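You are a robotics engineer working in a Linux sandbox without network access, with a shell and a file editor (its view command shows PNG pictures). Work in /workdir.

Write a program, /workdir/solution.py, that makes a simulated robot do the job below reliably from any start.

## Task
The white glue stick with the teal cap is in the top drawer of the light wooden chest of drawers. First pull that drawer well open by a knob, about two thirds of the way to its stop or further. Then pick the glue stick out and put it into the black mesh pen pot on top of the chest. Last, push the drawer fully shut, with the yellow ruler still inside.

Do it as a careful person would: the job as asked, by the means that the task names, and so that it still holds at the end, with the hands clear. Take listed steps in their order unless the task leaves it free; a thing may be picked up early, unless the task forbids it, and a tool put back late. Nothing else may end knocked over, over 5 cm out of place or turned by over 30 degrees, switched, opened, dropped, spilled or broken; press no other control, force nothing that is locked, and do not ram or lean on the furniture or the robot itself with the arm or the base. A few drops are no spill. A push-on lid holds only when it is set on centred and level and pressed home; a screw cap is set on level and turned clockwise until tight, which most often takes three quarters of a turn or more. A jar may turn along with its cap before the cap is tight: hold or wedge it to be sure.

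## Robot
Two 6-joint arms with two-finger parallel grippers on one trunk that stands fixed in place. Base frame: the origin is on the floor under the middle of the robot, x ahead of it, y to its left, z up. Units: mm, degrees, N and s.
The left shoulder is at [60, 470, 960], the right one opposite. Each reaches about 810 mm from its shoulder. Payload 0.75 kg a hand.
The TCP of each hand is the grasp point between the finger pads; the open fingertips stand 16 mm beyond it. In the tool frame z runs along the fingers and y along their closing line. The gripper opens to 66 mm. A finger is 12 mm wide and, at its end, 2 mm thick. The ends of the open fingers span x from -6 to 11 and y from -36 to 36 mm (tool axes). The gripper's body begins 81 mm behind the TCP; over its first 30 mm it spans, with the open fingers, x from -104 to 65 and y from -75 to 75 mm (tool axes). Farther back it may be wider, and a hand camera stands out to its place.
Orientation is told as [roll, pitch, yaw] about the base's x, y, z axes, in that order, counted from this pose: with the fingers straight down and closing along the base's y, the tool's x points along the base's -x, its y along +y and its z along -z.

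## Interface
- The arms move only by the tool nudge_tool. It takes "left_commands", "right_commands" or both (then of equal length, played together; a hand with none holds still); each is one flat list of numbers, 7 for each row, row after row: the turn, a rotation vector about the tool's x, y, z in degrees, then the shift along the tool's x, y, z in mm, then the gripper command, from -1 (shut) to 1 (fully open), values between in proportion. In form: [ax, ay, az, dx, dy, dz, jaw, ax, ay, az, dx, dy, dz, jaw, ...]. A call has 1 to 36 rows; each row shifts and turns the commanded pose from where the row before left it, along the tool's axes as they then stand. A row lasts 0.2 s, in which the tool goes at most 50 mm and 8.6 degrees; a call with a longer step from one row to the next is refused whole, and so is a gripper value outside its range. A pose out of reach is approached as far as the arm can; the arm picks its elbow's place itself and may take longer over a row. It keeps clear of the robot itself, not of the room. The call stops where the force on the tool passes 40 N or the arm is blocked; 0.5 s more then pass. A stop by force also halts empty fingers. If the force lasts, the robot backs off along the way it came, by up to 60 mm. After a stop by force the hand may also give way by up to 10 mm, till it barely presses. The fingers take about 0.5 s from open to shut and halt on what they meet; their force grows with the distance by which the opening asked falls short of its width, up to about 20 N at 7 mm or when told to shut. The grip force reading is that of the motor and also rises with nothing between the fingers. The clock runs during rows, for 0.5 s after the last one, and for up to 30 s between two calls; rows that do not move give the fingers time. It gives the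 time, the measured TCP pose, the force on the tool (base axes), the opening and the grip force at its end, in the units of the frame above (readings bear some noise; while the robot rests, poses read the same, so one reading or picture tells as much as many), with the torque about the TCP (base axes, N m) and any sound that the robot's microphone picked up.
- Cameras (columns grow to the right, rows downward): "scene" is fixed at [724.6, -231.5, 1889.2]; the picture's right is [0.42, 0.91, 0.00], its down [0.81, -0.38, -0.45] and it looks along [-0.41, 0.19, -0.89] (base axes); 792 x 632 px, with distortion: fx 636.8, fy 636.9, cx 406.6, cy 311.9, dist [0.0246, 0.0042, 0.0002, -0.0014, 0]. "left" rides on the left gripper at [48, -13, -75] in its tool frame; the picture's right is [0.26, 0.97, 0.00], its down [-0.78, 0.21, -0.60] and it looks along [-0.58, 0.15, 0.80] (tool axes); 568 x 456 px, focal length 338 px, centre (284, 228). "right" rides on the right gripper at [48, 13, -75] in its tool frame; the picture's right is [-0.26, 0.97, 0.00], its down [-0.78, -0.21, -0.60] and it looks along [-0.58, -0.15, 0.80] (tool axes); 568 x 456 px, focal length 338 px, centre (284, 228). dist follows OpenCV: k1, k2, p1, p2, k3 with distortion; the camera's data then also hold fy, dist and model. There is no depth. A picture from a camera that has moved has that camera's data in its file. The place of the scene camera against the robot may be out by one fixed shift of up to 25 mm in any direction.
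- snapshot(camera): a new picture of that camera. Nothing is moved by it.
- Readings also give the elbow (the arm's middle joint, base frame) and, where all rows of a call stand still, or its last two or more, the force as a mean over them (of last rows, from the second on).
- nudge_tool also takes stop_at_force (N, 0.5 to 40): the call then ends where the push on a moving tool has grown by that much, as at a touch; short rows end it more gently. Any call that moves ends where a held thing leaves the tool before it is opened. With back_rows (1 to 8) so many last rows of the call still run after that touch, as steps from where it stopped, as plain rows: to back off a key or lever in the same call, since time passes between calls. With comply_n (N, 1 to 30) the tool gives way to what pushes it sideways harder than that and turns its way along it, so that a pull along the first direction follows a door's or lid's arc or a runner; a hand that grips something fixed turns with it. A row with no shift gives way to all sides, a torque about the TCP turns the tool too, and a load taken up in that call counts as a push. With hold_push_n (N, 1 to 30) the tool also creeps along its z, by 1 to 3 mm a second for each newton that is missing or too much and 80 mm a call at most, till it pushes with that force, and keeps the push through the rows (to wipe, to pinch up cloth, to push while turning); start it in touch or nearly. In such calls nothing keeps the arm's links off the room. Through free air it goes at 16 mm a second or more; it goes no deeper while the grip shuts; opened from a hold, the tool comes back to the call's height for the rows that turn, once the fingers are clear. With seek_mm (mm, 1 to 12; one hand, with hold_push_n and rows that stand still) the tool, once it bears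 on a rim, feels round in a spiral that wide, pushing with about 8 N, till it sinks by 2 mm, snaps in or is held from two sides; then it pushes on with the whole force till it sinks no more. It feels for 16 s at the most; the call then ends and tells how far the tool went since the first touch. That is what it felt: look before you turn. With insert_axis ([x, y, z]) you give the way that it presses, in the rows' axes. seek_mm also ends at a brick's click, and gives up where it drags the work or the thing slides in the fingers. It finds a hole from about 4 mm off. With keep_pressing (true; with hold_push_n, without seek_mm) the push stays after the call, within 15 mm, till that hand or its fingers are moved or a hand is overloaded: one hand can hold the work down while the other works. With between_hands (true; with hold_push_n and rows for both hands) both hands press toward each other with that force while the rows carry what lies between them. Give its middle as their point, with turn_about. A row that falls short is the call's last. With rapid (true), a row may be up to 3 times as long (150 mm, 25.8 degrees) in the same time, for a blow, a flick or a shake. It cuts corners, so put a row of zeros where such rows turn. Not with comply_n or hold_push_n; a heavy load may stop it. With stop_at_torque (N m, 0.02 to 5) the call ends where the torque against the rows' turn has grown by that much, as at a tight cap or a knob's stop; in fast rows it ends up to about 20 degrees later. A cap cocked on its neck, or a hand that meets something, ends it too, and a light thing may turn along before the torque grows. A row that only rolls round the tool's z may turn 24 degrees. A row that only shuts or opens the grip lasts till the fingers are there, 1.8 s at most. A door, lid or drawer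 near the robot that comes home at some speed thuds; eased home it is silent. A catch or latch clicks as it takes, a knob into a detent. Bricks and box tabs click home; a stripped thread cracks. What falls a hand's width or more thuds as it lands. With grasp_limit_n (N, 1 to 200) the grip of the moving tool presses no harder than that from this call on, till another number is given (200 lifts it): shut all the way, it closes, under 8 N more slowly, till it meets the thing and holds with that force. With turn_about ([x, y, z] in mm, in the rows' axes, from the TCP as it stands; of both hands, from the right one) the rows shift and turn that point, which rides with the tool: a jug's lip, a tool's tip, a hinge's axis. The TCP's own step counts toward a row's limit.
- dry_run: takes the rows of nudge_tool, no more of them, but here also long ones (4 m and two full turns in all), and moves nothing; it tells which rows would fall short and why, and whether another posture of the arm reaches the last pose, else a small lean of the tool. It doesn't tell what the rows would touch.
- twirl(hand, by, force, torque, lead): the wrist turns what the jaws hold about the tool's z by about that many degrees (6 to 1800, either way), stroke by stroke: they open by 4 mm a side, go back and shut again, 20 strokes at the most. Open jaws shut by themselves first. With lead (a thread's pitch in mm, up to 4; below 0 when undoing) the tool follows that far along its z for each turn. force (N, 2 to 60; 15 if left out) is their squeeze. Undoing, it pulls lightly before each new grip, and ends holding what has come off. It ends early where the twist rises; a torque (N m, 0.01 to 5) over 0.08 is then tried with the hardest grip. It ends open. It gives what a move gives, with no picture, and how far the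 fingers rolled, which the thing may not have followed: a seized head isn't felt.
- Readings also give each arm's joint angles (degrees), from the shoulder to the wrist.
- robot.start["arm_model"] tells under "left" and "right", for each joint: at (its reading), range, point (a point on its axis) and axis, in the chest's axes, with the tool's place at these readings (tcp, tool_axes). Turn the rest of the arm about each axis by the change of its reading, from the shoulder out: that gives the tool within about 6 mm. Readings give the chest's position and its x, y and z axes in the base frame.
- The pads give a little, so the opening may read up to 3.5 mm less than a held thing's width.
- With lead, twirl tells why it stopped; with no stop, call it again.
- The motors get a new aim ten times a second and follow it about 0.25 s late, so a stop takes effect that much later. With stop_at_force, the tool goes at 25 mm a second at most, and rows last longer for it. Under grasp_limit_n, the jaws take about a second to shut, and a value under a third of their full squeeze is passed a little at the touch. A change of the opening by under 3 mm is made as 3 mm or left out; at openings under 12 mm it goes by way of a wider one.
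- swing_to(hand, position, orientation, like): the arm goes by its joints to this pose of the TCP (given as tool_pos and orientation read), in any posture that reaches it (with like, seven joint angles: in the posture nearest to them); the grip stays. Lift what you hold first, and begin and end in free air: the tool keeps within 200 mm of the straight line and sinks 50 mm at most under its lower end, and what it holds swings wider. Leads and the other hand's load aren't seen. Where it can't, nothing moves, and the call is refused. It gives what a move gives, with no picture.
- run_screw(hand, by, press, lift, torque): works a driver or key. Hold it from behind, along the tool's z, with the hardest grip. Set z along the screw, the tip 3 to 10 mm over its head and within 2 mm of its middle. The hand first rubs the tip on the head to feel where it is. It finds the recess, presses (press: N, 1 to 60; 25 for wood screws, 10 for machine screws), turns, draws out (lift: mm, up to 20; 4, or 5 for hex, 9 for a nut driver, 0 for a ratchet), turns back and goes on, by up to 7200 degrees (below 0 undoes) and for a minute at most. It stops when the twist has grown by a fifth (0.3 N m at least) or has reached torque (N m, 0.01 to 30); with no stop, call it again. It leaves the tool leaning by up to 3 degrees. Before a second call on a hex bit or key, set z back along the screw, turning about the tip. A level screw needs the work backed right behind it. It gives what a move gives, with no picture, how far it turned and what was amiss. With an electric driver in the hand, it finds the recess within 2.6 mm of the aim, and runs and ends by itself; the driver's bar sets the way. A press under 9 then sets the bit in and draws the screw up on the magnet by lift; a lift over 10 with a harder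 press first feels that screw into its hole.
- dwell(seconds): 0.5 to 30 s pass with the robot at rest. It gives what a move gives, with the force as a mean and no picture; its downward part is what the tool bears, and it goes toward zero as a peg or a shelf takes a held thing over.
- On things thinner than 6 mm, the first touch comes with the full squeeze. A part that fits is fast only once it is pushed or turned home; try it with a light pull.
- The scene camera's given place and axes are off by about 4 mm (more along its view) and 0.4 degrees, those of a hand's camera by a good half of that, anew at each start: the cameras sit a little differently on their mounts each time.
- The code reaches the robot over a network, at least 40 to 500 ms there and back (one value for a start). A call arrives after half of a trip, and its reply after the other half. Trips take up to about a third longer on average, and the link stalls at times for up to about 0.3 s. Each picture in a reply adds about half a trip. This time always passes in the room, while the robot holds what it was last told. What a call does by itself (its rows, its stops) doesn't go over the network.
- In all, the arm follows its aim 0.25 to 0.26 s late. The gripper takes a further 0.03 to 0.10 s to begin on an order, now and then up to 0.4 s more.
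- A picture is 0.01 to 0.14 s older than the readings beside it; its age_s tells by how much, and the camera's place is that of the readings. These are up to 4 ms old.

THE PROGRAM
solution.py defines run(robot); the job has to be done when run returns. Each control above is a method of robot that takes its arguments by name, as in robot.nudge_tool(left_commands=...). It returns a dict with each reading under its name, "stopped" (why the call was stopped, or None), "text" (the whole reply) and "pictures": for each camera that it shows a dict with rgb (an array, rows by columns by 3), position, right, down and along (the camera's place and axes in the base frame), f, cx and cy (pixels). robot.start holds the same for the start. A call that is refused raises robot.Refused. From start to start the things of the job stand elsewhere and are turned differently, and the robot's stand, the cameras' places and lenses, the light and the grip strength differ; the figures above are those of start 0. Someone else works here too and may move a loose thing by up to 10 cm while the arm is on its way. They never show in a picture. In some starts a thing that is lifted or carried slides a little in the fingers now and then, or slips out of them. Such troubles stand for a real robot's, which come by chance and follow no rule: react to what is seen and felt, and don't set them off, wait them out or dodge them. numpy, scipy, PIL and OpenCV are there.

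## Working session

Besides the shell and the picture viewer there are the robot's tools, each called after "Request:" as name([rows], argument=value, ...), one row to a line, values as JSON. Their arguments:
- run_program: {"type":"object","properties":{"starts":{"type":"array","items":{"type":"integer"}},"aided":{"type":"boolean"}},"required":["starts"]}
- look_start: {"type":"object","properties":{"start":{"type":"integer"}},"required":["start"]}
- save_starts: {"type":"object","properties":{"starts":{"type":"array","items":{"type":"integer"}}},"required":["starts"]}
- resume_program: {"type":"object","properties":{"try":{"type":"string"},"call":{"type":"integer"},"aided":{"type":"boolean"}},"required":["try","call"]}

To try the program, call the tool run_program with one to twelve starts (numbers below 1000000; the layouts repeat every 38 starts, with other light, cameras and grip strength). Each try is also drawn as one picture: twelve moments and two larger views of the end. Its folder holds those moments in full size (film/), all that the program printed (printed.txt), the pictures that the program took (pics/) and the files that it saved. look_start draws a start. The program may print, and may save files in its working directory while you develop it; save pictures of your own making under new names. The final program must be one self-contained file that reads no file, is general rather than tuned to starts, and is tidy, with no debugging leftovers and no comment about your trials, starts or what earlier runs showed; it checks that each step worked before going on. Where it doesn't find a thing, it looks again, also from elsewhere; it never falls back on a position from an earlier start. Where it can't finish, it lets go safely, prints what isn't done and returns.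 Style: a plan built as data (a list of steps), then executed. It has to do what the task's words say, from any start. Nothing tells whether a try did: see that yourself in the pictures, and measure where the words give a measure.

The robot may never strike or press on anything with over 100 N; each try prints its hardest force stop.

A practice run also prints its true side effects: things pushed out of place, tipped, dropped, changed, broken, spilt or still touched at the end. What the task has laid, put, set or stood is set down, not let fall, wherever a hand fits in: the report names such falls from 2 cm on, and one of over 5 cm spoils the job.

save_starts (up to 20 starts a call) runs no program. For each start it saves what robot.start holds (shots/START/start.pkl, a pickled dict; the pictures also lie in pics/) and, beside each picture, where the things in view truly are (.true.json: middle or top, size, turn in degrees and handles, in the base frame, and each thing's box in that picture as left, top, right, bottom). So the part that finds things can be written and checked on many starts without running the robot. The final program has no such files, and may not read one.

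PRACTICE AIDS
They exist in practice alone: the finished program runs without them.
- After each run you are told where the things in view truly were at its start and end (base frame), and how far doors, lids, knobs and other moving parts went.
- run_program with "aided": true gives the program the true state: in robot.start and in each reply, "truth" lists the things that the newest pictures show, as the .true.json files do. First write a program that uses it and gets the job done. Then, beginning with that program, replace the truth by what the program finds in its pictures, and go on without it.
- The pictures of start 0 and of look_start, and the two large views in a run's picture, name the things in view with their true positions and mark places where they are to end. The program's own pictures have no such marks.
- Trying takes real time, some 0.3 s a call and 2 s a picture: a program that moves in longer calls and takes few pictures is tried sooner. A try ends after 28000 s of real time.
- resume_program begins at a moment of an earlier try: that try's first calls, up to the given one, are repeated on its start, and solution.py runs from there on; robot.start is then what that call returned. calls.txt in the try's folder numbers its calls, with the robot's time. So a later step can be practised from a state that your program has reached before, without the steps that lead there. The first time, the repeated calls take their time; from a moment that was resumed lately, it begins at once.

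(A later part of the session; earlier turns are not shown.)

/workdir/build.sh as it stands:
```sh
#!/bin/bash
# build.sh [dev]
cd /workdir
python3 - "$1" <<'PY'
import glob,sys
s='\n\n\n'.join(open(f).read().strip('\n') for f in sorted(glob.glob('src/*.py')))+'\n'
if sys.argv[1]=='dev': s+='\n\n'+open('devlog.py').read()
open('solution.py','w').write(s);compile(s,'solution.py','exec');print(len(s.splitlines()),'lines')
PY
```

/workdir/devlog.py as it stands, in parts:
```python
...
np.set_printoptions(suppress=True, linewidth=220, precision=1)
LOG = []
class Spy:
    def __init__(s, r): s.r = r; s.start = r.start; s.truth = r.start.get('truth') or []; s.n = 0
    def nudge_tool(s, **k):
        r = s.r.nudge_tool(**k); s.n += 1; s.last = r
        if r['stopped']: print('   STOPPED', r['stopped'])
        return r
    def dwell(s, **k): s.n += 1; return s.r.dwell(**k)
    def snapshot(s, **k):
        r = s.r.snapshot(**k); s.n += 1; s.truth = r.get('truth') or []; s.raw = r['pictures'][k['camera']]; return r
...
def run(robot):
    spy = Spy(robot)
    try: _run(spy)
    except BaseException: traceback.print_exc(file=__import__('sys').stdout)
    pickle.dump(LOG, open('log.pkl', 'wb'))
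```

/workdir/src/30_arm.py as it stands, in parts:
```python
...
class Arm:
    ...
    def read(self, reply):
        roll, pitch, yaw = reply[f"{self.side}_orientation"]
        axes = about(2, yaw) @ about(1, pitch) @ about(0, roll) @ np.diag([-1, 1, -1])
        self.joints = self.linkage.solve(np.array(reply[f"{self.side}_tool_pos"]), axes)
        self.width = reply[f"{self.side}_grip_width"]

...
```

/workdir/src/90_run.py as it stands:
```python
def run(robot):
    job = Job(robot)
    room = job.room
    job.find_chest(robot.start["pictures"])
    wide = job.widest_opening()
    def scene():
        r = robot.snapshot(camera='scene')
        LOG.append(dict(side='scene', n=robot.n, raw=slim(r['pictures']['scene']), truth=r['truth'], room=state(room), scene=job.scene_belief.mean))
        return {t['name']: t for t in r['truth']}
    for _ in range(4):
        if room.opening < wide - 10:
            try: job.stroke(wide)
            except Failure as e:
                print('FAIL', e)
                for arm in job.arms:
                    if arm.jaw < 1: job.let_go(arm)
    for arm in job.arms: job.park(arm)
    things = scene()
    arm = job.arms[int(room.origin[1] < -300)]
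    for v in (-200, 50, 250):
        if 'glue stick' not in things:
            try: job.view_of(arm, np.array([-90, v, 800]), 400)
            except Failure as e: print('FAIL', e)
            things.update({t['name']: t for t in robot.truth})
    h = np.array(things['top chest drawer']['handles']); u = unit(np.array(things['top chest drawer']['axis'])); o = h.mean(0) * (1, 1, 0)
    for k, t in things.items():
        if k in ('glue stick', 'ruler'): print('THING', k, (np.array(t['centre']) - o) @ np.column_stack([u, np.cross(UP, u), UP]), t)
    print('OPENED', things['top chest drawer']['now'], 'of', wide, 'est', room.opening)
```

Request:
run_program(starts=[0,2,5,6,7,8], aided=true)

```text
start 0: the program ran to its end; ended at 133 s after 51 calls; force stops 2, the hardest at 40 N; side effects: none; picture: runs/008_start0/film.png
truly, at the start (base frame, mm): top chest drawer middle [818.0, 110.0, 767.0], slid to 0.0 (shut 0.0, open 343.0); pen pot middle [550.0, 218.0, 949.0], turned -105.0 degrees; desk fan vanes middle [701.0, 305.0, 1165.0], turned to 0.0 degrees (shut 0.0, open 180.0)
truly, at the end (base frame, mm): top chest drawer middle [575.0, -132.0, 767.0], slid to 343.0 (shut 0.0, open 343.0); glue stick middle [558.0, -37.0, 779.0], turned -34.0 degrees; pen pot middle [550.0, 218.0, 949.0], turned -105.0 degrees; desk fan vanes middle [701.0, 305.0, 1165.0], turned to 0.0 degrees (shut 0.0, open 180.0)
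truly, parts that move: top chest drawer slides from 0 (shut) to 343 (open) mm: 0 at the start, 0 to 343 on the way, 343 at the end; desk fan vanes turns from 0 (shut) to 180 (open) degrees: 0 at the start, 0 to 0 on the way, 0 at the end; desk fan speed dial turns from 0 (shut) to 120 (open) degrees: 0 at the start, 0 to 0 on the way, 0 at the end; dial turns from 0 (shut) to 355 (open) degrees: 0 at the start, 0 to 0 on the way, 0 at the end; second chest drawer slides from 0 (shut) to 343 (open) mm: 0 at the start, 0 to 0 on the way, 0 at the end
+-1.9 true 225.9 jump [-1.1  1.  -0.6] at [264.5 199.  787.1] mount [-1.7 -1.2  1.9] 80
  #35 r 5 at [229.4 198.1 788.6] lag [1.  3.1 1.5] q [  5  64  78 130  59 165] F [13.5 -9.8 10.5] w 66.0 0.1 T 97.6
  #36 r 1 at [229.1 199.5 789.4] lag [2.9 2.9 0.2] q [  5  64  78 131  59 164] F [ 6.1 -4.8  8.3] w 66.0 0.0 T 98.6
  #37 r 1 at [229.8 199.5 789.4] lag [ 4.1  2.8 -1.3] q [  5  64  78 131  59 164] F [ 0.5 -0.4  4.8] w 66.0 0.0 T 99.7
  #38 r 1 at [231.5 199.5 787.1] lag [ 3.7  2.6 -0.5] q [  4  64  78 130  59 165] F [-1.1 -1.2  4.9] w 66.0 0.3 T 100.8
  #39 r 4 at [231.7 200.5 787.4] lag [ 3.5  1.6 -0.8] q [  4  64  78 130  59 165] F [-1.4  0.7  3.4] w 31.1 20.3 T 102.7
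> widest_opening []
< widest_opening 343.0 cpu 0.0
> drag ['right', np.float64(343.0)]
  #40 r 9 at [286.5 200.3 787.7] lag [ 8.7  1.8 -1. ] q [ -1  60  90 129  67 161] F [-23.8  14.7  -2.4] w 31.1 19.9 T 105.3
  #41 r 7 at [328.4 200.1 788. ] lag [ 9.7  2.  -1.3] q [ -5  57  98 126  72 158] F [-23.8  13.9  -1.8] w 31.1 19.9 T 107.5
  #42 r 4 at [333.5 199.9 787.9] lag [10.7  2.2 -1.3] q [ -5  57  98 125  72 158] F [-22.9  13.9  -0.9] w 31.1 20.1 T 109.1
  #43 r 4 at [340.4 200.1 788. ] lag [ 9.7  2.  -1.3] q [ -6  57  99 125  73 157] F [-23.2  13.2  -1.2] w 31.1 20.0 T 110.7
   STOPPED stopped in row 13 (right hand): the force on the tool changed by as much as was asked; the commanded pose now lies on the row's line, as far along as the tool got
  #44 r 13 at [352.1 199.8 788.3] lag [0. 0. 0.] q [ -7  56 101 124  74 157] F [-0.8 -0.6  0.2] w 31.8 20.1 T 114.3
> let_go ['right']
  #45 r 1 at [352.1 199.8 788.3] lag [0. 0. 0.] q [ -7  56 101 124  74 157] F [-0.9 -1.6  0.4] w 31.8 20.2 T 115.3
  #46 r 4 at [352.2 199.6 788.1] lag [-0.1  0.2  0.2] q [ -7  56 101 124  74 157] F [-3.4  3.5 -4. ] w 65.8 0.2 T 117.0
  #47 r 7 at [432.  194.1 783.9] lag [-0.1  1.7  9.1] q [-17  54 112 116  81 152] F [ -5.8   8.5 -13.9] w 65.8 0.0 T 119.2
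  #48 look right scores [54. 56.] err [-0.7 -0.  -0.1  1.3 -1.6  1.4 18.5 -0.6 -1.6] t 343.0+-2.3 true 343.0 jump [ 5.1 -0.2 -1.2] at [437.1 193.9 782.7] mount [-1.7 -1.2  1.9] 80
< stroke None cpu 4.3
> park ['left']
> park ['right']
  #50 r 52 at [ 622.7   47.3 1152.3] lag [-2.7 -0.8  5.3] q [ -1 -19  92   0 109  -1] F [-1.7  1.1 -8.3] w 65.8 0.0 T 132.3
THING glue stick [-225.2  -79.5  779. ] {'name': 'glue stick', 'centre': [558.0, -37.0, 779.0], 'size': [25.0, 24.0, 97.0], 'yaw': -34.0, 'tilt': 0, 'foot_top_z': [730.0, 827.0]}
OPENED 343.0 of 343.0 est 343.0

start 2: the program ran to its end; ended at 82 s after 26 calls; force stops 0; side effects: none; picture: runs/008_start2/film.png
truly, at the start (base frame, mm): top chest drawer middle [711.0, 75.0, 767.0], slid to 0.0 (shut 0.0, open 343.0); pen pot middle [471.0, 174.0, 949.0], turned -30.0 degrees; desk fan vanes middle [595.0, 270.0, 1165.0], turned to 0.0 degrees (shut 0.0, open 180.0); desk fan speed dial middle [575.0, 249.0, 947.0], turned to 0.0 degrees (shut 0.0, open 120.0); desk fan middle [624.0, 299.0, 1099.0], turned -45.0 degrees
truly, at the end (base frame, mm): top chest drawer middle [551.0, -86.0, 767.0], slid to 227.4 (shut 0.0, open 343.0); glue stick middle [560.0, 21.0, 779.0], turned 80.0 degrees; pen pot middle [471.0, 174.0, 949.0], turned -30.0 degrees; desk fan plug middle [528.0, 670.0, 1000.0], turned -45.0 degrees; desk fan vanes middle [595.0, 270.0, 1165.0], turned to 0.0 degrees (shut 0.0, open 180.0); desk fan cord middle [571.0, 521.0, 909.0]; desk fan middle [624.0, 299.0, 1099.0], turned -45.0 degrees; desk fan speed dial middle [575.0, 249.0, 947.0], turned to 0.0 degrees (shut 0.0, open 120.0)
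truly, parts that move: top chest drawer slides from 0 (shut) to 343 (open) mm: 0 at the start, 0 to 227.4 on the way, 227.4 at the end; desk fan vanes turns from 0 (shut) to 180 (open) degrees: 0 at the start, 0 to 0 on the way, 0 at the end; desk fan speed dial turns from 0 (shut) to 120 (open) degrees: 0 at the start, 0 to 0 on the way, 0 at the end; dial turns from 0 (shut) to 355 (open) degrees: 0 at the start, 0 to 0 on the way, 0 at the end; second chest drawer slides from 0 (shut) to 343 (open) mm: 0 at the start, 0 to 0 on the way, 0 at the end
t [  -0.2 -197.2  785.9] lag [-2.  -4.3  5. ] q [ 47  63  69 128  35 -77] F [18.5  2.2  8.8] w 66.0 0.1 T 44.9
  #11 r 1 at [  -0.9 -197.8  785.4] lag [-1.7 -5.2  6.9] q [ 48  63  69 128  34 -77] F [15.3  2.2  7.5] w 66.0 0.1 T 45.9
  #12 r 1 at [  -0.9 -199.3  786.5] lag [-1.4 -4.6  7.7] q [ 48  63  69 128  35 -77] F [10.5 -0.1  6.6] w 66.0 0.1 T 47.0
  #13 r 4 at [  -1.4 -200.6  788.6] lag [-0.9 -3.4  5.6] q [ 48  63  69 128  35 -77] F [1.2 0.9 3. ] w 30.8 33.1 T 48.9
> widest_opening []
< widest_opening 226.0 cpu 0.0
> drag ['right', np.float64(226.0)]
  #14 r 9 at [  53.8 -200.1  788.4] lag [ 3.9 -3.8  5.8] q [ 48  55  87 140  42 -91] F [-27.9  -3.1  -2.6] w 30.8 33.3 T 51.5
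  #15 r 9 at [ 114.2 -199.6  788.5] lag [ 3.5 -4.3  5.7] q [  49   49  104  146   51 -100] F [-24.2  -3.6  -2.4] w 30.8 33.0 T 54.2
  #16 r 9 at [ 172.1 -199.5  788.1] lag [ 5.6 -4.5  6.1] q [  50   45  118  151   58 -106] F [-24.   -1.5  -5.3] w 30.8 32.8 T 57.0
  #17 r 6 at [ 210.4 -199.3  788.2] lag [ 4.8 -4.7  6. ] q [  50   43  126  153   64 -110] F [-22.7  -2.2  -8.3] w 31.0 32.6 T 59.0
  #18 r 4 at [ 216.8 -199.1  788.4] lag [ 4.4 -4.9  5.8] q [  50   43  127  153   65 -110] F [-22.2  -2.9  -7.8] w 31.0 33.2 T 60.7
   STOPPED stopped in row 11 (right hand): the force on the tool changed by as much as was asked; the commanded pose now lies on the row's line, as far along as the tool got
  #19 r 13 at [ 227.3 -199.1  788.2] lag [0. 0. 0.] q [  51   43  129  155   67 -112] F [-4.8 -2.4  0. ] w 30.8 32.7 T 63.8
> let_go ['right']
  #20 r 1 at [ 227.2 -199.2  788.2] lag [ 0.1  0.1 -0. ] q [  51   43  129  155   67 -112] F [-3.3 -0.2  0.6] w 30.8 33.1 T 64.9
  #21 r 4 at [ 227.3 -199.2  788.1] lag [-0.1  0.1  0.1] q [  51   43  129  155   67 -112] F [-1.7 -0.  -1.9] w 65.8 0.0 T 66.8
  #22 r 7 at [ 292.4 -162.9  803.2] lag [1.2 2.6 7. ] q [  43   38  144  149   75 -115] F [ -6.2  -2.3 -13.9] w 65.8 0.1 T 69.0
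  #23 look right scores [78. 78.] err [ 0.3 -0.1 -0.1 -0.   0.6 -0.7 -4.1 -6.8 -0.5] t 226.9+-2.3 true 227.4 jump [-1.4 -0.9  0.6] at [ 291.  -163.8  803.9] mount [-0.3 -0.8  2.5] 83
< stroke None cpu 3.8
> park ['left']
> park ['right']
  #25 r 45 at [ 510.6   95.5 1151. ] lag [-0.6 -1.2  7.9] q [ -1 -19  92   1 108  -1] F [-1.3 -0.4 -8.1] w 65.8 0.1 T 81.4
THING glue stick [-252.4  -68.6  779. ] {'name': 'glue stick', 'centre': [560.0, 21.0, 779.0], 'size': [25.0, 24.0, 97.0], 'yaw': 80.0, 'tilt': 0, 'foot_top_z': [730.0, 827.0]}
OPENED 227.4 of 226.0 est 226.9315943130317

start 5: the program ran to its end; ended at 143 s after 69 calls; force stops 4, the hardest at 40 N; side effects: none; picture: runs/008_start5/film.png
truly, at the start (base frame, mm): top chest drawer middle [853.0, 217.0, 767.0], slid to 0.0 (shut 0.0, open 343.0); pen pot middle [597.0, 339.0, 949.0], turned 162.0 degrees
truly, at the end (base frame, mm): top chest drawer middle [610.0, -26.0, 767.0], slid to 343.0 (shut 0.0, open 343.0); glue stick middle [428.0, 156.0, 779.0], turned -168.0 degrees; pen pot middle [597.0, 339.0, 949.0], turned 162.0 degrees; desk fan vanes middle [736.0, 411.0, 1165.0], turned to 0.0 degrees (shut 0.0, open 180.0)
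truly, parts that move: top chest drawer slides from 0 (shut) to 343 (open) mm: 0 at the start, 0 to 343 on the way, 343 at the end; desk fan speed dial turns from 0 (shut) to 120 (open) degrees: 0 at the start, 0 to 0 on the way, 0 at the end; dial turns from 0 (shut) to 355 (open) degrees: 0 at the start, 0 to 0 on the way, 0 at the end; second chest drawer slides from 0 (shut) to 343 (open) mm: 0 at the start, 0 to 0 on the way, 0 at the end; desk fan vanes turns from 0 (shut) to 180 (open) degrees: 0 at the start, 0 to 0 on the way, 0 at the end
1.4] t 322.1+-1.7 true 322.7 jump [ 8.8  0.7 -3.9] at [412.6 204.5 783.1] mount [-0.5  0.2  4. ] 85
  #55 r 7 at [361.2 201.8 783. ] lag [-2.   0.6 -0.8] q [  3  61  93 139  70 -41] F [11.3 -8.2 10.1] w 66.0 0.1 T 116.5
  #56 r 2 at [358.1 202.9 784.3] lag [-2.   0.8 -0.4] q [  3  61  92 139  69 -40] F [10.  -8.3 10. ] w 66.0 0.1 T 117.6
  #57 look right scores [52. 55.] err [ 0.4  0.2 -0.2 -3.5  0.4 -1.3  4.8 -4.   1.6] t 322.6+-1.4 true 322.7 jump [-1.7 -1.4  0.5] at [356.4 201.5 784.8] mount [-0.5  0.2  4. ] 85
  #58 r 5 at [324.5 203.4 784.9] lag [-2.8  0.2 -0.5] q [  6  64  84 140  65 -37] F [11.9 -8.  10.2] w 66.0 0.1 T 120.6
  #59 r 4 at [324.  203.6 784.9] lag [-2.3  0.  -0.5] q [  6  64  84 140  65 -37] F [14.1 -9.  12.8] w 30.7 33.1 T 122.5
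< grip_knob None cpu 3.1
> widest_opening []
< widest_opening 343.0 cpu 0.0
> drag ['right', np.float64(343.0)]
  #60 r 4 at [324.3 203.5 785.1] lag [ 3.3  0.1 -0.7] q [  6  64  84 140  66 -37] F [-19.6  10.5  -0.1] w 30.7 33.3 T 124.0
  #61 r 4 at [328.8 203.4 785.1] lag [ 4.9  0.3 -0.7] q [  6  64  85 140  67 -38] F [-24.3  13.9  -1.6] w 30.7 32.4 T 125.5
  #62 r 4 at [334.5 203.2 785. ] lag [ 5.2  0.4 -0.6] q [  5  63  86 140  68 -39] F [-24.9  12.6  -0.7] w 30.7 33.3 T 127.0
   STOPPED stopped in row 11 (right hand): the force on the tool passed its limit at 40 N (the readings are from after the stop); the commanded pose is now the measured one
  #63 r 13 at [344.6 203.2 785.2] lag [0. 0. 0.] q [  4  62  89 140  69 -40] F [-2.3  1.1 -0.8] w 30.7 33.1 T 129.8
> let_go ['right']
  #64 r 1 at [344.6 203.2 785.2] lag [ 0.1 -0.1  0. ] q [  4  62  89 140  68 -40] F [-3.2 -0.4 -0.3] w 30.7 32.4 T 130.7
  #65 r 4 at [344.6 203.2 785.1] lag [ 0.1 -0.1  0.1] q [  4  62  89 140  68 -40] F [-1.5  1.6 -0.9] w 65.8 0.0 T 132.4
  #66 r 7 at [425.  200.2 772.4] lag [-0.4  2.4 12. ] q [ -3  60 103 135  78 -45] F [ -6.7   7.4 -14.3] w 65.8 0.1 T 134.5
  #67 look right scores [66. 68.] err [ 0.4  0.3 -0.3 -3.4  0.4 -1.2  6.6 -3.   1.2] t 342.6+-1.2 true 343.0 jump [ 1.8  1.5 -0.7] at [426.8 201.7 771.6] mount [-0.5  0.2  4. ] 85
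< stroke None cpu 4.7
> park ['left']
> park ['right']
  #68 r 29 at [ 720.7   97.4 1153.9] lag [-3.5  0.1  6.3] q [ -1 -20  92   1 108  -1] F [-0.9  2.8 -8.1] w 65.8 0.0 T 142.3
THING glue stick [-169.7 -257.4  779. ] {'name': 'glue stick', 'centre': [428.0, 156.0, 779.0], 'size': [25.0, 24.0, 97.0], 'yaw': -168.0, 'tilt': 0, 'foot_top_z': [730.0, 827.0]}
OPENED 343.0 of 343.0 est 342.5819629271115

start 6: the program ran to its end; ended at 127 s after 45 calls; force stops 3, the hardest at 40 N; side effects: none; picture: runs/008_start6/film.png
truly, at the start (base frame, mm): top chest drawer middle [853.0, 217.0, 767.0], slid to 0.0 (shut 0.0, open 343.0); pen pot middle [576.0, 325.0, 949.0], turned -67.0 degrees
truly, at the end (base frame, mm): top chest drawer middle [610.0, -26.0, 767.0], slid to 343.0 (shut 0.0, open 343.0); glue stick middle [397.0, 132.0, 779.0], turned 90.0 degrees; pen pot middle [576.0, 325.0, 949.0], turned -67.0 degrees; desk fan vanes middle [736.0, 411.0, 1165.0], turned to 0.0 degrees (shut 0.0, open 180.0)
truly, parts that move: top chest drawer slides from 0 (shut) to 343 (open) mm: 0 at the start, 0 to 343 on the way, 343 at the end; desk fan speed dial turns from 0 (shut) to 120 (open) degrees: 0 at the start, 0 to 0 on the way, 0 at the end; dial turns from 0 (shut) to 355 (open) degrees: 0 at the start, 0 to 0 on the way, 0 at the end; second chest drawer slides from 0 (shut) to 343 (open) mm: 0 at the start, 0 to 0 on the way, 0 at the end; desk fan vanes turns from 0 (shut) to 180 (open) degrees: 0 at the start, 0 to 0 on the way, 0 at the end
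err [ 0.3  0.1 -0.  -0.4  0.9 -2.8  2.8  0.8  1.6] t 281.7+-2.3 true 279.8 jump [ 5.4  0.1 -3.1] at [364.4 193.8 793.8] mount [-1.1 -0.3 -0.2] 77
  #30 r 6 at [322.5 196.9 787.2] lag [-1.   1.9 -1.2] q [  9  60  89 143  60 162] F [14.2 -7.9 10.5] w 65.9 0.1 T 93.1
  #31 r 2 at [317.  198.6 789.1] lag [-0.7  0.7  0. ] q [  9  60  88 143  59 162] F [13.6 -9.3 11.2] w 65.9 0.1 T 94.3
  #32 look right scores [47. 44.] err [ 0.2  0.1 -0.1 -0.4  1.  -2.8  1.8  0.9  1.1] t 282.2+-1.9 true 279.8 jump [-1.1  0.5 -0.5] at [316.  199.1 788.6] mount [-1.1 -0.3 -0.2] 77
  #33 r 5 at [283.  198.9 788.1] lag [-0.7  0.9 -0.1] q [ 12  63  79 143  54 164] F [15.2 -8.8 10. ] w 65.9 0.1 T 97.4
  #34 r 4 at [282.4 200.  787.5] lag [-0.  -0.1  0.5] q [ 12  64  79 142  54 165] F [17.2 -8.2 12.8] w 30.8 26.5 T 99.2
> widest_opening []
< widest_opening 343.0 cpu 0.0
> drag ['right', np.float64(343.0)]
  #35 r 7 at [321.4 200.  787.6] lag [ 6.7 -0.1  0.5] q [  9  60  89 143  60 161] F [-26.4  12.5  -1.8] w 30.8 26.3 T 101.3
  #36 r 4 at [327.7 200.1 787.6] lag [ 7.1 -0.2  0.5] q [  9  60  90 143  61 161] F [-25.4  12.2  -2.1] w 30.8 26.0 T 102.9
  #37 r 4 at [334.4 200.1 787.6] lag [ 6.5 -0.2  0.5] q [  8  59  92 143  62 160] F [-25.8  13.1  -3.7] w 30.8 26.4 T 104.6
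   STOPPED stopped in row 12 (right hand): the force on the tool passed its limit at 40 N (the readings are from after the stop); the commanded pose is now the measured one
  #38 r 13 at [346.7 199.3 788.2] lag [0. 0. 0.] q [  7  58  95 142  64 159] F [-1.1 -0.9  0.5] w 30.9 26.1 T 107.6
> let_go ['right']
  #39 r 1 at [346.6 199.4 788.1] lag [ 0.1 -0.1  0.1] q [  7  58  95 142  64 159] F [ 0.4 -1.1  0. ] w 30.9 26.4 T 108.6
  #40 r 4 at [346.7 199.3 788. ] lag [0.  0.  0.2] q [  7  58  94 142  64 159] F [-2.   1.1 -1.7] w 65.9 0.1 T 110.5
  #41 r 7 at [426.2 193.1 780.4] lag [ 0.2  1.1 12.4] q [  0  55 110 138  73 154] F [ -9.2   8.1 -14.5] w 65.9 0.1 T 112.7
  #42 look right scores [50. 55.] err [ 0.3  0.1 -0.  -1.2  0.7 -3.3  5.8  3.7  1.2] t 343.0+-1.9 true 343.0 jump [ 3.9 -0.5 -1.2] at [430.1 192.7 779.2] mount [-1.1 -0.3 -0.2] 77
< stroke None cpu 4.7
> park ['left']
> park ['right']
  #44 r 53 at [ 719.3  102.3 1153.1] lag [-0.9 -1.4  6.4] q [ -1 -19  92   1 108  -1] F [-1.4  0.6 -9. ] w 65.9 0.0 T 126.3
THING glue stick [-130.8 -262.3  779. ] {'name': 'glue stick', 'centre': [397.0, 132.0, 779.0], 'size': [25.0, 24.0, 97.0], 'yaw': 90.0, 'tilt': 0, 'foot_top_z': [730.0, 827.0]}
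OPENED 343.0 of 343.0 est 343.0

start 7: the program ran to its end; ended at 124 s after 50 calls; force stops 2, the hardest at 40 N; side effects: none; picture: runs/008_start7/film.png
truly, at the start (base frame, mm): top chest drawer middle [888.0, 110.0, 767.0], slid to 0.0 (shut 0.0, open 343.0); pen pot middle [660.0, 231.0, 949.0], turned 54.0 degrees
truly, at the end (base frame, mm): top chest drawer middle [646.0, -132.0, 767.0], slid to 343.0 (shut 0.0, open 343.0); glue stick middle [469.0, -15.0, 779.0], turned -70.0 degrees; pen pot middle [660.0, 231.0, 949.0], turned 54.0 degrees
truly, parts that move: top chest drawer slides from 0 (shut) to 343 (open) mm: 0 at the start, 0 to 343 on the way, 343 at the end; desk fan speed dial turns from 0 (shut) to 120 (open) degrees: 0 at the start, 0 to 0 on the way, 0 at the end; dial turns from 0 (shut) to 355 (open) degrees: 0 at the start, 0 to 0 on the way, 0 at the end; desk fan vanes turns from 0 (shut) to 180 (open) degrees: 0 at the start, 0 to 0 on the way, 0 at the end; second chest drawer slides from 0 (shut) to 343 (open) mm: 0 at the start, 0 to 0 on the way, 0 at the end
190.   779.2] mount [ 0.6  1.9 -0.9] 76
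  #34 r 5 at [ 249.8 -195.2  792.7] lag [-3.9 -3.7  5.4] q [ 41  61 100 160  76 -60] F [19.9  1.3 10.1] w 65.7 0.0 T 92.2
  #35 r 2 at [ 248.7 -197.   788. ] lag [-2.6 -5.2  2.4] q [ 42  61  99 161  76 -60] F [19.2  1.8 12.6] w 65.5 0.1 T 93.3
  #36 r 1 at [ 248.3 -198.7  785.9] lag [-0.8 -5.   1.6] q [ 42  62  99 161  76 -60] F [10.3  0.5  8. ] w 65.9 0.0 T 94.3
  #37 r 1 at [ 248.8 -200.   785.8] lag [ 0.5 -3.5  0.8] q [ 42  61  99 160  76 -60] F [0.7 0.1 5.3] w 65.9 0.1 T 95.3
  #38 r 1 at [ 249.1 -200.4  786. ] lag [ 1.5 -1.5 -0.1] q [ 42  62  99 160  76 -60] F [-1.7  0.6  5.1] w 65.9 0.1 T 96.2
  #39 r 4 at [ 249.4 -199.9  785. ] lag [ 1.2 -2.1  0.9] q [ 42  62  99 161  76 -61] F [-7.6  0.6  3. ] w 30.8 32.4 T 98.0
> widest_opening []
< widest_opening 343.0 cpu 0.0
> drag ['right', np.float64(343.0)]
  #40 r 9 at [ 305.6 -199.3  784.9] lag [ 5.  -2.7  1. ] q [ 42  59 111 161  87 -64] F [-23.5  -1.6  -2. ] w 30.8 33.2 T 100.6
  #41 r 4 at [ 328.6 -199.2  785. ] lag [ 4.  -2.8  1. ] q [ 41  59 116 161  91 -65] F [-22.1  -1.   -1.8] w 30.8 33.2 T 102.2
  #42 r 4 at [ 333.  -199.2  784.9] lag [ 5.5 -2.7  1. ] q [ 41  59 117 161  91 -65] F [-22.6  -2.1  -3.2] w 30.8 32.8 T 103.8
   STOPPED stopped in row 12 (right hand): the force on the tool changed by as much as was asked; the commanded pose now lies on the row's line, as far along as the tool got
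  #43 r 13 at [ 344.8 -199.1  784.9] lag [0. 0. 0.] q [ 41  59 119 161  93 -66] F [-3.5 -0.9  0. ] w 30.8 33.5 T 106.9
> let_go ['right']
  #44 r 1 at [ 344.8 -199.1  784.9] lag [0. 0. 0.] q [ 41  59 119 161  93 -66] F [-2.8 -1.  -0.1] w 30.8 33.0 T 108.1
  #45 r 4 at [ 344.7 -199.   785.1] lag [ 0.1 -0.1 -0.2] q [ 41  59 119 161  93 -66] F [ 0.4 -0.3  3.1] w 65.7 0.0 T 109.8
  #46 r 7 at [ 416.6 -180.8  782.9] lag [ 5.5  0.9 -6.1] q [ 35  61 131 153 107 -72] F [-8.5  0.7  1.1] w 65.7 0.1 T 112.0
  #47 look right scores [65. 66.] err [-0.1 -0.1 -0.1  1.5  0.6 -4.2  4.3 -3.7 -1.6] t 342.7+-1.7 true 343.0 jump [ 0.8 -0.3 -0.1] at [ 417.3 -181.2  782.8] mount [ 0.6  1.9 -0.9] 76
< stroke None cpu 4.4
> park ['left']
> park ['right']
  #49 r 43 at [ 665.5   -5.3 1150.5] lag [-1.8 -1.3  7. ] q [ -1 -19  92   1 109  -2] F [-1.1 -0.6 -6.4] w 65.7 0.1 T 123.7
THING glue stick [-128.3 -207.5  779. ] {'name': 'glue stick', 'centre': [469.0, -15.0, 779.0], 'size': [25.0, 24.0, 97.0], 'yaw': -70.0, 'tilt': 0, 'foot_top_z': [730.0, 827.0]}
OPENED 343.0 of 343.0 est 342.71463976786123

start 8: the program ran to its end; ended at 110 s after 46 calls; force stops 0; side effects: none; picture: runs/008_start8/film.png
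truly, at the start (base frame, mm): top chest drawer middle [782.0, 75.0, 767.0], slid to 0.0 (shut 0.0, open 343.0); pen pot middle [657.0, 76.0, 949.0], turned 110.0 degrees; desk fan vanes middle [666.0, 270.0, 1165.0], turned to 0.0 degrees (shut 0.0, open 180.0)
truly, at the end (base frame, mm): top chest drawer middle [551.0, -156.0, 767.0], slid to 327.3 (shut 0.0, open 343.0); glue stick middle [364.0, -32.0, 779.0], turned 126.0 degrees; pen pot middle [657.0, 76.0, 949.0], turned 110.0 degrees; desk fan plug middle [599.0, 670.0, 1000.0], turned -45.0 degrees; desk fan vanes middle [666.0, 270.0, 1165.0], turned to 0.0 degrees (shut 0.0, open 180.0); desk fan cord middle [642.0, 521.0, 909.0]
truly, parts that move: top chest drawer slides from 0 (shut) to 343 (open) mm: 0 at the start, 0 to 327.3 on the way, 327.3 at the end; desk fan vanes turns from 0 (shut) to 180 (open) degrees: 0 at the start, 0 to 0 on the way, 0 at the end; desk fan speed dial turns from 0 (shut) to 120 (open) degrees: 0 at the start, 0 to 0 on the way, 0 at the end; dial turns from 0 (shut) to 355 (open) degrees: 0 at the start, 0 to 0 on the way, 0 at the end; second chest drawer slides from 0 (shut) to 343 (open) mm: 0 at the start, 0 to 0 on the way, 0 at the end
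ount [ 2.7  1.4 -3.9] 70
  #31 r 6 at [285.4 203.6 785. ] lag [1.4 3.9 0.2] q [ -8  59  97 124  76  21] F [ 7.  -9.  10.3] w 66.0 0.0 T 81.8
  #32 r 1 at [285.  202.1 783.8] lag [ 1.1  2.9 -0.2] q [ -8  59  97 124  76  22] F [ 6.2 -7.2  7.1] w 66.0 0.1 T 82.5
  #33 look right scores [88. 87.] err [ 0.6  0.2 -0.2  1.8  0.4 -3.1 12.7 -7.4 -1. ] t 249.9+-1.6 true 248.9 jump [-2.3  0.5 -0. ] at [282.7 202.6 783.8] mount [ 2.7  1.4 -3.9] 70
  #34 r 4 at [249.7 200.4 783.8] lag [ 2.2  3.8 -0.3] q [ -5  61  92 125  72  25] F [ 7.8 -7.4  8.6] w 66.0 0.0 T 85.2
  #35 r 4 at [249.3 200.  783.3] lag [2.6 4.2 0.2] q [ -4  61  92 125  72  25] F [ 5.6 -5.5  8.4] w 32.2 26.8 T 86.7
> widest_opening []
< widest_opening 306.0 cpu 0.0
> drag ['right', np.float64(306.0)]
  #36 r 6 at [282.5 200.3 783.3] lag [10.5  3.9  0.2] q [ -8  60  97 123  76  22] F [-20.8  14.1  -0.9] w 32.2 26.9 T 88.5
  #37 r 4 at [289.7 200.5 783.3] lag [11.3  3.7  0.2] q [ -9  60  98 123  77  21] F [-20.8  12.9  -1.1] w 32.2 27.0 T 89.8
  #38 r 4 at [296.4 200.5 783. ] lag [10.5  3.7  0.5] q [ -9  59  99 122  78  21] F [-21.   13.6  -0.7] w 32.2 26.7 T 91.2
  #39 r 13 at [313.4 200.7 783.3] lag [11.5  3.5  0.2] q [-12  59 101 120  79  20] F [-20.4  12.7  -0.2] w 32.2 27.0 T 94.4
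   STOPPED stopped in row 13 (right hand): the force on the tool changed by as much as was asked; the commanded pose now lies on the row's line, as far along as the tool got
  #40 r 13 at [328.  201.  783.2] lag [0. 0. 0.] q [-13  58 103 119  80  19] F [ 1.4 -2.1 -0.8] w 32.4 26.6 T 97.7
> let_go ['right']
  #41 r 1 at [328.  201.  783.2] lag [ 0.  0. -0.] q [-13  58 103 119  80  19] F [ 0.8 -1.5  0.4] w 32.4 26.6 T 98.5
  #42 r 4 at [328.  201.  783.2] lag [ 0.  0. -0.] q [-13  58 103 119  80  19] F [ 0.1 -0.7  1.2] w 66.0 0.3 T 100.0
  #43 r 7 at [407.4 197.9 773.7] lag [0.6 3.2 9.2] q [-24  58 111 109  85  15] F [ -3.9   8.1 -15.1] w 66.0 0.0 T 102.0
  #44 look right scores [73. 75.] err [ 0.6  0.2 -0.2  1.6  0.3 -2.9 11.9 -7.9 -1. ] t 329.0+-1.7 true 327.3 jump [-0.8 -1.3 -0.2] at [406.6 196.6 773.5] mount [ 2.7  1.4 -3.9] 70
< stroke None cpu 3.9
> park ['left']
> park ['right']
  #45 r 32 at [ 554.5   42.  1152.8] lag [ 0.4 -0.9  4.9] q [  0 -19  91   0 109   0] F [-0.8  2.8 -8.1] w 66.0 0.0 T 110.0
THING glue stick [-126.2 -220.3  779. ] {'name': 'glue stick', 'centre': [364.0, -32.0, 779.0], 'size': [25.0, 24.0, 97.0], 'yaw': 126.0, 'tilt': 0, 'foot_top_z': [730.0, 827.0]}
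OPENED 327.3 of 306.0 est 329.0389075624518
```

```bash
cd /workdir; python3 - <<'E'
s=open('devlog.py').read()
s=s.replace("LOG = []\n","LOG = []\nTRACE = []\n_print = print\ndef trace(*a): TRACE.append(' '.join(str(x) for x in a))\ndef print(*a, **k): trace('PRINT', *a); _print(*a, **k)\n")
head,tail=s.split("class Spy:")
tail=tail.replace("print(","trace(").replace("traceback.trace(","traceback.print_exc(").replace("traceback.print_exc(file=__import__('sys').stdout)","print(traceback.format_exc())")
tail=tail.replace("traceback.trace_exc","traceback.print_exc")
tail=tail.replace("    pickle.dump(LOG","    open('trace.txt', 'w').write('\\n'.join(TRACE) + '\\n')\n    pickle.dump(LOG")
open('devlog.py','w').write(head+"class Spy:"+tail)
E
sed -i "s/print('THING', k, (np.array(t\['centre'\]) - o) @ np.column_stack(\[u, np.cross(UP, u), UP\]), t)/print('THING', k, (np.array(t['centre']) - o) @ np.column_stack([u, np.cross(UP, u), UP]), t['tilt'])/" src/90_run.py; tail -8 devlog.py; ./build.sh dev
```

```text
for name in [n for n in Job.__dict__ if n[0] != '_' and callable(Job.__dict__[n]) and n not in ('arms_in',)]: traced(name)
_run = run
def run(robot):
    spy = Spy(robot)
    try: _run(spy)
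    except BaseException: print(traceback.format_exc())
    open('trace.txt', 'w').write('\n'.join(TRACE) + '\n')
    pickle.dump(LOG, open('log.pkl', 'wb'))
1046 lines
```

Request:
run_program(starts=[9,10,11,12,13,14,15,16,17,18], aided=true)

```text
start 9: the program ran to its end; ended at 103 s after 41 calls; force stops 2, the hardest at 40 N; side effects: none; picture: runs/009_start9/film.png
truly, at the start (base frame, mm): top chest drawer middle [782.0, 146.0, 767.0], slid to 0.0 (shut 0.0, open 343.0); pen pot middle [701.0, 117.0, 949.0], turned 127.0 degrees; desk fan vanes middle [666.0, 340.0, 1165.0], turned to 0.0 degrees (shut 0.0, open 180.0)
truly, at the end (base frame, mm): top chest drawer middle [551.0, -86.0, 767.0], slid to 327.3 (shut 0.0, open 343.0); glue stick middle [425.0, -5.0, 779.0], turned 93.0 degrees; pen pot middle [701.0, 117.0, 949.0], turned 127.0 degrees; desk fan vanes middle [666.0, 340.0, 1165.0], turned to 0.0 degrees (shut 0.0, open 180.0); desk fan plug middle [599.0, 740.0, 1000.0], turned -45.0 degrees; desk fan middle [695.0, 370.0, 1099.0], turned -45.0 degrees; desk fan speed dial middle [645.0, 320.0, 947.0], turned to 0.0 degrees (shut 0.0, open 120.0)
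truly, parts that move: top chest drawer slides from 0 (shut) to 343 (open) mm: 0 at the start, 0 to 327.3 on the way, 327.3 at the end; desk fan vanes turns from 0 (shut) to 180 (open) degrees: 0 at the start, 0 to 0 on the way, 0 at the end; desk fan speed dial turns from 0 (shut) to 120 (open) degrees: 0 at the start, 0 to 0 on the way, 0 at the end; dial turns from 0 (shut) to 355 (open) degrees: 0 at the start, 0 to 0 on the way, 0 at the end; second chest drawer slides from 0 (shut) to 343 (open) mm: 0 at the start, 0 to 0 on the way, 0 at the end
THING glue stick [-138.2 -146.   779. ] 0
OPENED 327.3 of 324.0 est 324.77088896334163

start 10: the program ran to its end; ended at 128 s after 45 calls; force stops 1, the hardest at 40 N; side effects: none; picture: runs/009_start10/film.png
truly, at the start (base frame, mm): top chest drawer middle [853.0, 146.0, 767.0], slid to 0.0 (shut 0.0, open 343.0); pen pot middle [707.0, 158.0, 949.0], turned -95.0 degrees
truly, at the end (base frame, mm): top chest drawer middle [610.0, -97.0, 767.0], slid to 343.0 (shut 0.0, open 343.0); glue stick middle [503.0, -23.0, 779.0], turned 143.0 degrees; pen pot middle [707.0, 158.0, 949.0], turned -95.0 degrees
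truly, parts that move: top chest drawer slides from 0 (shut) to 343 (open) mm: 0 at the start, 0 to 343 on the way, 343 at the end; desk fan speed dial turns from 0 (shut) to 120 (open) degrees: 0 at the start, 0 to 0 on the way, 0 at the end; dial turns from 0 (shut) to 355 (open) degrees: 0 at the start, 0 to 0 on the way, 0 at the end; second chest drawer slides from 0 (shut) to 343 (open) mm: 0 at the start, 0 to 0 on the way, 0 at the end; desk fan vanes turns from 0 (shut) to 180 (open) degrees: 0 at the start, 0 to 0 on the way, 0 at the end
THING glue stick [-146.4 -128.   779. ] 0
OPENED 343.0 of 343.0 est 340.74705627483524

start 11: the program ran to its end; ended at 116 s after 46 calls; force stops 1, the hardest at 40 N; side effects: none; picture: runs/009_start11/film.png
truly, at the start (base frame, mm): top chest drawer middle [818.0, 110.0, 767.0], slid to 0.0 (shut 0.0, open 343.0); pen pot middle [657.0, 127.0, 949.0], turned -75.0 degrees; desk fan plug middle [634.0, 705.0, 1000.0], turned -45.0 degrees; desk fan vanes middle [701.0, 305.0, 1165.0], turned to 0.0 degrees (shut 0.0, open 180.0)
truly, at the end (base frame, mm): top chest drawer middle [575.0, -132.0, 767.0], slid to 343.0 (shut 0.0, open 343.0); glue stick middle [489.0, -51.0, 779.0], turned 60.0 degrees; pen pot middle [657.0, 127.0, 949.0], turned -75.0 degrees; desk fan plug middle [634.0, 705.0, 1000.0], turned -45.0 degrees; desk fan vanes middle [701.0, 305.0, 1165.0], turned to 0.0 degrees (shut 0.0, open 180.0)
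truly, parts that move: top chest drawer slides from 0 (shut) to 343 (open) mm: 0 at the start, 0 to 343 on the way, 343 at the end; desk fan vanes turns from 0 (shut) to 180 (open) degrees: 0 at the start, 0 to 0 on the way, 0 at the end; desk fan speed dial turns from 0 (shut) to 120 (open) degrees: 0 at the start, 0 to 0 on the way, 0 at the end; dial turns from 0 (shut) to 355 (open) degrees: 0 at the start, 0 to 0 on the way, 0 at the end; second chest drawer slides from 0 (shut) to 343 (open) mm: 0 at the start, 0 to 0 on the way, 0 at the end
THING glue stick [-166.5 -118.4  779. ] 0
OPENED 343.0 of 343.0 est 340.7425666070027

start 12: the program ran to its end; ended at 102 s after 43 calls; force stops 2, the hardest at 40 N; side effects: none; picture: runs/009_start12/film.png
truly, at the start (base frame, mm): top chest drawer middle [818.0, 181.0, 767.0], slid to 0.0 (shut 0.0, open 343.0); pen pot middle [685.0, 151.0, 949.0], turned 85.0 degrees; desk fan vanes middle [701.0, 376.0, 1165.0], turned to 0.0 degrees (shut 0.0, open 180.0)
truly, at the end (base frame, mm): top chest drawer middle [575.0, -61.0, 767.0], slid to 343.0 (shut 0.0, open 343.0); glue stick middle [313.0, 144.0, 779.0], turned -107.0 degrees; pen pot middle [685.0, 151.0, 949.0], turned 85.0 degrees; desk fan vanes middle [701.0, 376.0, 1165.0], turned to 0.0 degrees (shut 0.0, open 180.0); desk fan speed dial middle [681.0, 355.0, 947.0], turned to 0.0 degrees (shut 0.0, open 120.0)
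truly, parts that move: top chest drawer slides from 0 (shut) to 343 (open) mm: 0 at the start, 0 to 343 on the way, 343 at the end; desk fan vanes turns from 0 (shut) to 180 (open) degrees: 0 at the start, 0 to 0 on the way, 0 at the end; desk fan speed dial turns from 0 (shut) to 120 (open) degrees: 0 at the start, 0 to 0 on the way, 0 at the end; dial turns from 0 (shut) to 355 (open) degrees: 0 at the start, 0 to 0 on the way, 0 at the end; second chest drawer slides from 0 (shut) to 343 (open) mm: 0 at the start, 0 to 0 on the way, 0 at the end
THING glue stick [-130.1 -330.9  779. ] 0
OPENED 343.0 of 343.0 est 341.9802737595272

start 13: the program ran to its end; ended at 110 s after 42 calls; force stops 2, the hardest at 40 N; side effects: none; picture: runs/009_start13/film.png
truly, at the start (base frame, mm): top chest drawer middle [818.0, 181.0, 767.0], slid to 0.0 (shut 0.0, open 343.0); pen pot middle [644.0, 228.0, 949.0], turned 113.0 degrees; desk fan vanes middle [701.0, 376.0, 1165.0], turned to 0.0 degrees (shut 0.0, open 180.0)
truly, at the end (base frame, mm): top chest drawer middle [575.0, -61.0, 767.0], slid to 343.0 (shut 0.0, open 343.0); glue stick middle [410.0, 1.0, 779.0], turned -124.0 degrees; pen pot middle [644.0, 228.0, 949.0], turned 113.0 degrees; desk fan vanes middle [701.0, 376.0, 1165.0], turned to 0.0 degrees (shut 0.0, open 180.0); desk fan speed dial middle [681.0, 355.0, 947.0], turned to 0.0 degrees (shut 0.0, open 120.0)
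truly, parts that move: top chest drawer slides from 0 (shut) to 343 (open) mm: 0 at the start, 0 to 343 on the way, 343 at the end; desk fan vanes turns from 0 (shut) to 180 (open) degrees: 0 at the start, 0 to 0 on the way, 0 at the end; desk fan speed dial turns from 0 (shut) to 120 (open) degrees: 0 at the start, 0 to 0 on the way, 0 at the end; dial turns from 0 (shut) to 355 (open) degrees: 0 at the start, 0 to 0 on the way, 0 at the end; second chest drawer slides from 0 (shut) to 343 (open) mm: 0 at the start, 0 to 0 on the way, 0 at the end
THING glue stick [ -97.6 -161.2  779. ] 0
OPENED 343.0 of 343.0 est 338.3362135323424

start 14: the program ran to its end; ended at 112 s after 46 calls; force stops 3, the hardest at 40 N; side effects: none; picture: runs/009_start14/film.png
truly, at the start (base frame, mm): top chest drawer middle [853.0, 146.0, 767.0], slid to 0.0 (shut 0.0, open 343.0); pen pot middle [595.0, 262.0, 949.0], turned 151.0 degrees; desk fan vanes middle [736.0, 340.0, 1165.0], turned to 0.0 degrees (shut 0.0, open 180.0)
truly, at the end (base frame, mm): top chest drawer middle [610.0, -97.0, 767.0], slid to 343.0 (shut 0.0, open 343.0); glue stick middle [480.0, 169.0, 779.0], turned 154.0 degrees; pen pot middle [595.0, 262.0, 949.0], turned 151.0 degrees
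truly, parts that move: top chest drawer slides from 0 (shut) to 343 (open) mm: 0 at the start, 0 to 343 on the way, 343 at the end; desk fan vanes turns from 0 (shut) to 180 (open) degrees: 0 at the start, 0 to 0 on the way, 0 at the end; desk fan speed dial turns from 0 (shut) to 120 (open) degrees: 0 at the start, 0 to 0 on the way, 0 at the end; dial turns from 0 (shut) to 355 (open) degrees: 0 at the start, 0 to 0 on the way, 0 at the end; second chest drawer slides from 0 (shut) to 343 (open) mm: 0 at the start, 0 to 0 on the way, 0 at the end
THING glue stick [-265.9 -280.   779. ] 0
OPENED 343.0 of 343.0 est 342.2306343778824

start 15: the program ran to its end; ended at 114 s after 43 calls; force stops 2, the hardest at 40 N; side effects: none; picture: runs/009_start15/film.png
truly, at the start (base frame, mm): top chest drawer middle [888.0, 181.0, 767.0], slid to 0.0 (shut 0.0, open 343.0); pen pot middle [725.0, 194.0, 949.0], turned -152.0 degrees
truly, at the end (base frame, mm): top chest drawer middle [646.0, -61.0, 767.0], slid to 343.0 (shut 0.0, open 343.0); glue stick middle [489.0, 244.0, 779.0], turned 161.0 degrees; pen pot middle [725.0, 194.0, 949.0], turned -152.0 degrees
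truly, parts that move: top chest drawer slides from 0 (shut) to 343 (open) mm: 0 at the start, 0 to 343 on the way, 343 at the end; desk fan speed dial turns from 0 (shut) to 120 (open) degrees: 0 at the start, 0 to 0 on the way, 0 at the end; dial turns from 0 (shut) to 355 (open) degrees: 0 at the start, 0 to 0 on the way, 0 at the end; second chest drawer slides from 0 (shut) to 343 (open) mm: 0 at the start, 0 to 0 on the way, 0 at the end; desk fan vanes turns from 0 (shut) to 180 (open) degrees: 0 at the start, 0 to 0 on the way, 0 at the end
THING glue stick [-275.8 -326.7  779. ] 0
OPENED 343.0 of 343.0 est 343.0

start 16: the program ran to its end; ended at 117 s after 44 calls; force stops 3, the hardest at 40 N; side effects: none; picture: runs/009_start16/film.png
truly, at the start (base frame, mm): top chest drawer middle [782.0, 146.0, 767.0], slid to 0.0 (shut 0.0, open 343.0); pen pot middle [556.0, 226.0, 949.0], turned 78.0 degrees; desk fan vanes middle [666.0, 340.0, 1165.0], turned to 0.0 degrees (shut 0.0, open 180.0)
truly, at the end (base frame, mm): top chest drawer middle [551.0, -86.0, 767.0], slid to 327.3 (shut 0.0, open 343.0); glue stick middle [425.0, 116.0, 779.0], turned 107.0 degrees; pen pot middle [556.0, 226.0, 949.0], turned 78.0 degrees; desk fan vanes middle [666.0, 340.0, 1165.0], turned to 0.0 degrees (shut 0.0, open 180.0); desk fan plug middle [599.0, 740.0, 1000.0], turned -45.0 degrees; desk fan middle [695.0, 370.0, 1099.0], turned -45.0 degrees; desk fan speed dial middle [645.0, 320.0, 947.0], turned to 0.0 degrees (shut 0.0, open 120.0)
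truly, parts that move: top chest drawer slides from 0 (shut) to 343 (open) mm: 0 at the start, 0 to 327.3 on the way, 327.3 at the end; desk fan vanes turns from 0 (shut) to 180 (open) degrees: 0 at the start, 0 to 0 on the way, 0 at the end; desk fan speed dial turns from 0 (shut) to 120 (open) degrees: 0 at the start, 0 to 0 on the way, 0 at the end; dial turns from 0 (shut) to 355 (open) degrees: 0 at the start, 0 to 0 on the way, 0 at the end; second chest drawer slides from 0 (shut) to 343 (open) mm: 0 at the start, 0 to 0 on the way, 0 at the end
THING glue stick [-223.8 -231.6  779. ] 0
OPENED 327.3 of 324.0 est 326.42536811710426

start 17: the program ran to its end; ended at 135 s after 50 calls; force stops 1, the hardest at 40 N; side effects: none; picture: runs/009_start17/film.png
truly, at the start (base frame, mm): top chest drawer middle [853.0, 75.0, 767.0], slid to 0.0 (shut 0.0, open 343.0); pen pot middle [628.0, 147.0, 949.0], turned 148.0 degrees
truly, at the end (base frame, mm): top chest drawer middle [610.0, -167.0, 767.0], slid to 343.0 (shut 0.0, open 343.0); glue stick middle [382.0, -31.0, 779.0], turned 128.0 degrees; pen pot middle [681.0, 133.0, 949.0], turned 151.0 degrees
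truly, parts that move: top chest drawer slides from 0 (shut) to 343 (open) mm: 0 at the start, 0 to 343 on the way, 343 at the end; desk fan speed dial turns from 0 (shut) to 120 (open) degrees: 0 at the start, 0 to 0 on the way, 0 at the end; desk fan vanes turns from 0 (shut) to 180 (open) degrees: 0 at the start, 0 to 0 on the way, 0 at the end; dial turns from 0 (shut) to 355 (open) degrees: 0 at the start, 0 to 0 on the way, 0 at the end; second chest drawer slides from 0 (shut) to 343 (open) mm: 0 at the start, 0 to 0 on the way, 0 at the end
THING glue stick [-105.4 -258.1  779. ] 0
OPENED 343.0 of 343.0 est 340.71578814753013

start 18: the program ran to its end; ended at 121 s after 50 calls; force stops 3, the hardest at 40 N; side effects: none; picture: runs/009_start18/film.png
truly, at the start (base frame, mm): top chest drawer middle [888.0, 181.0, 767.0], slid to 0.0 (shut 0.0, open 343.0); pen pot middle [658.0, 252.0, 949.0], turned -123.0 degrees
truly, at the end (base frame, mm): top chest drawer middle [646.0, -61.0, 767.0], slid to 343.0 (shut 0.0, open 343.0); glue stick middle [403.0, 81.0, 779.0], turned -13.0 degrees; pen pot middle [658.0, 252.0, 949.0], turned -123.0 degrees
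truly, parts that move: top chest drawer slides from 0 (shut) to 343 (open) mm: 0 at the start, 0 to 343 on the way, 343 at the end; desk fan speed dial turns from 0 (shut) to 120 (open) degrees: 0 at the start, 0 to 0 on the way, 0 at the end; dial turns from 0 (shut) to 355 (open) degrees: 0 at the start, 0 to 0 on the way, 0 at the end; second chest drawer slides from 0 (shut) to 343 (open) mm: 0 at the start, 0 to 0 on the way, 0 at the end; desk fan vanes turns from 0 (shut) to 180 (open) degrees: 0 at the start, 0 to 0 on the way, 0 at the end
THING glue stick [ -99.7 -272.2  779. ] 0
OPENED 343.0 of 343.0 est 340.4165461554113
```

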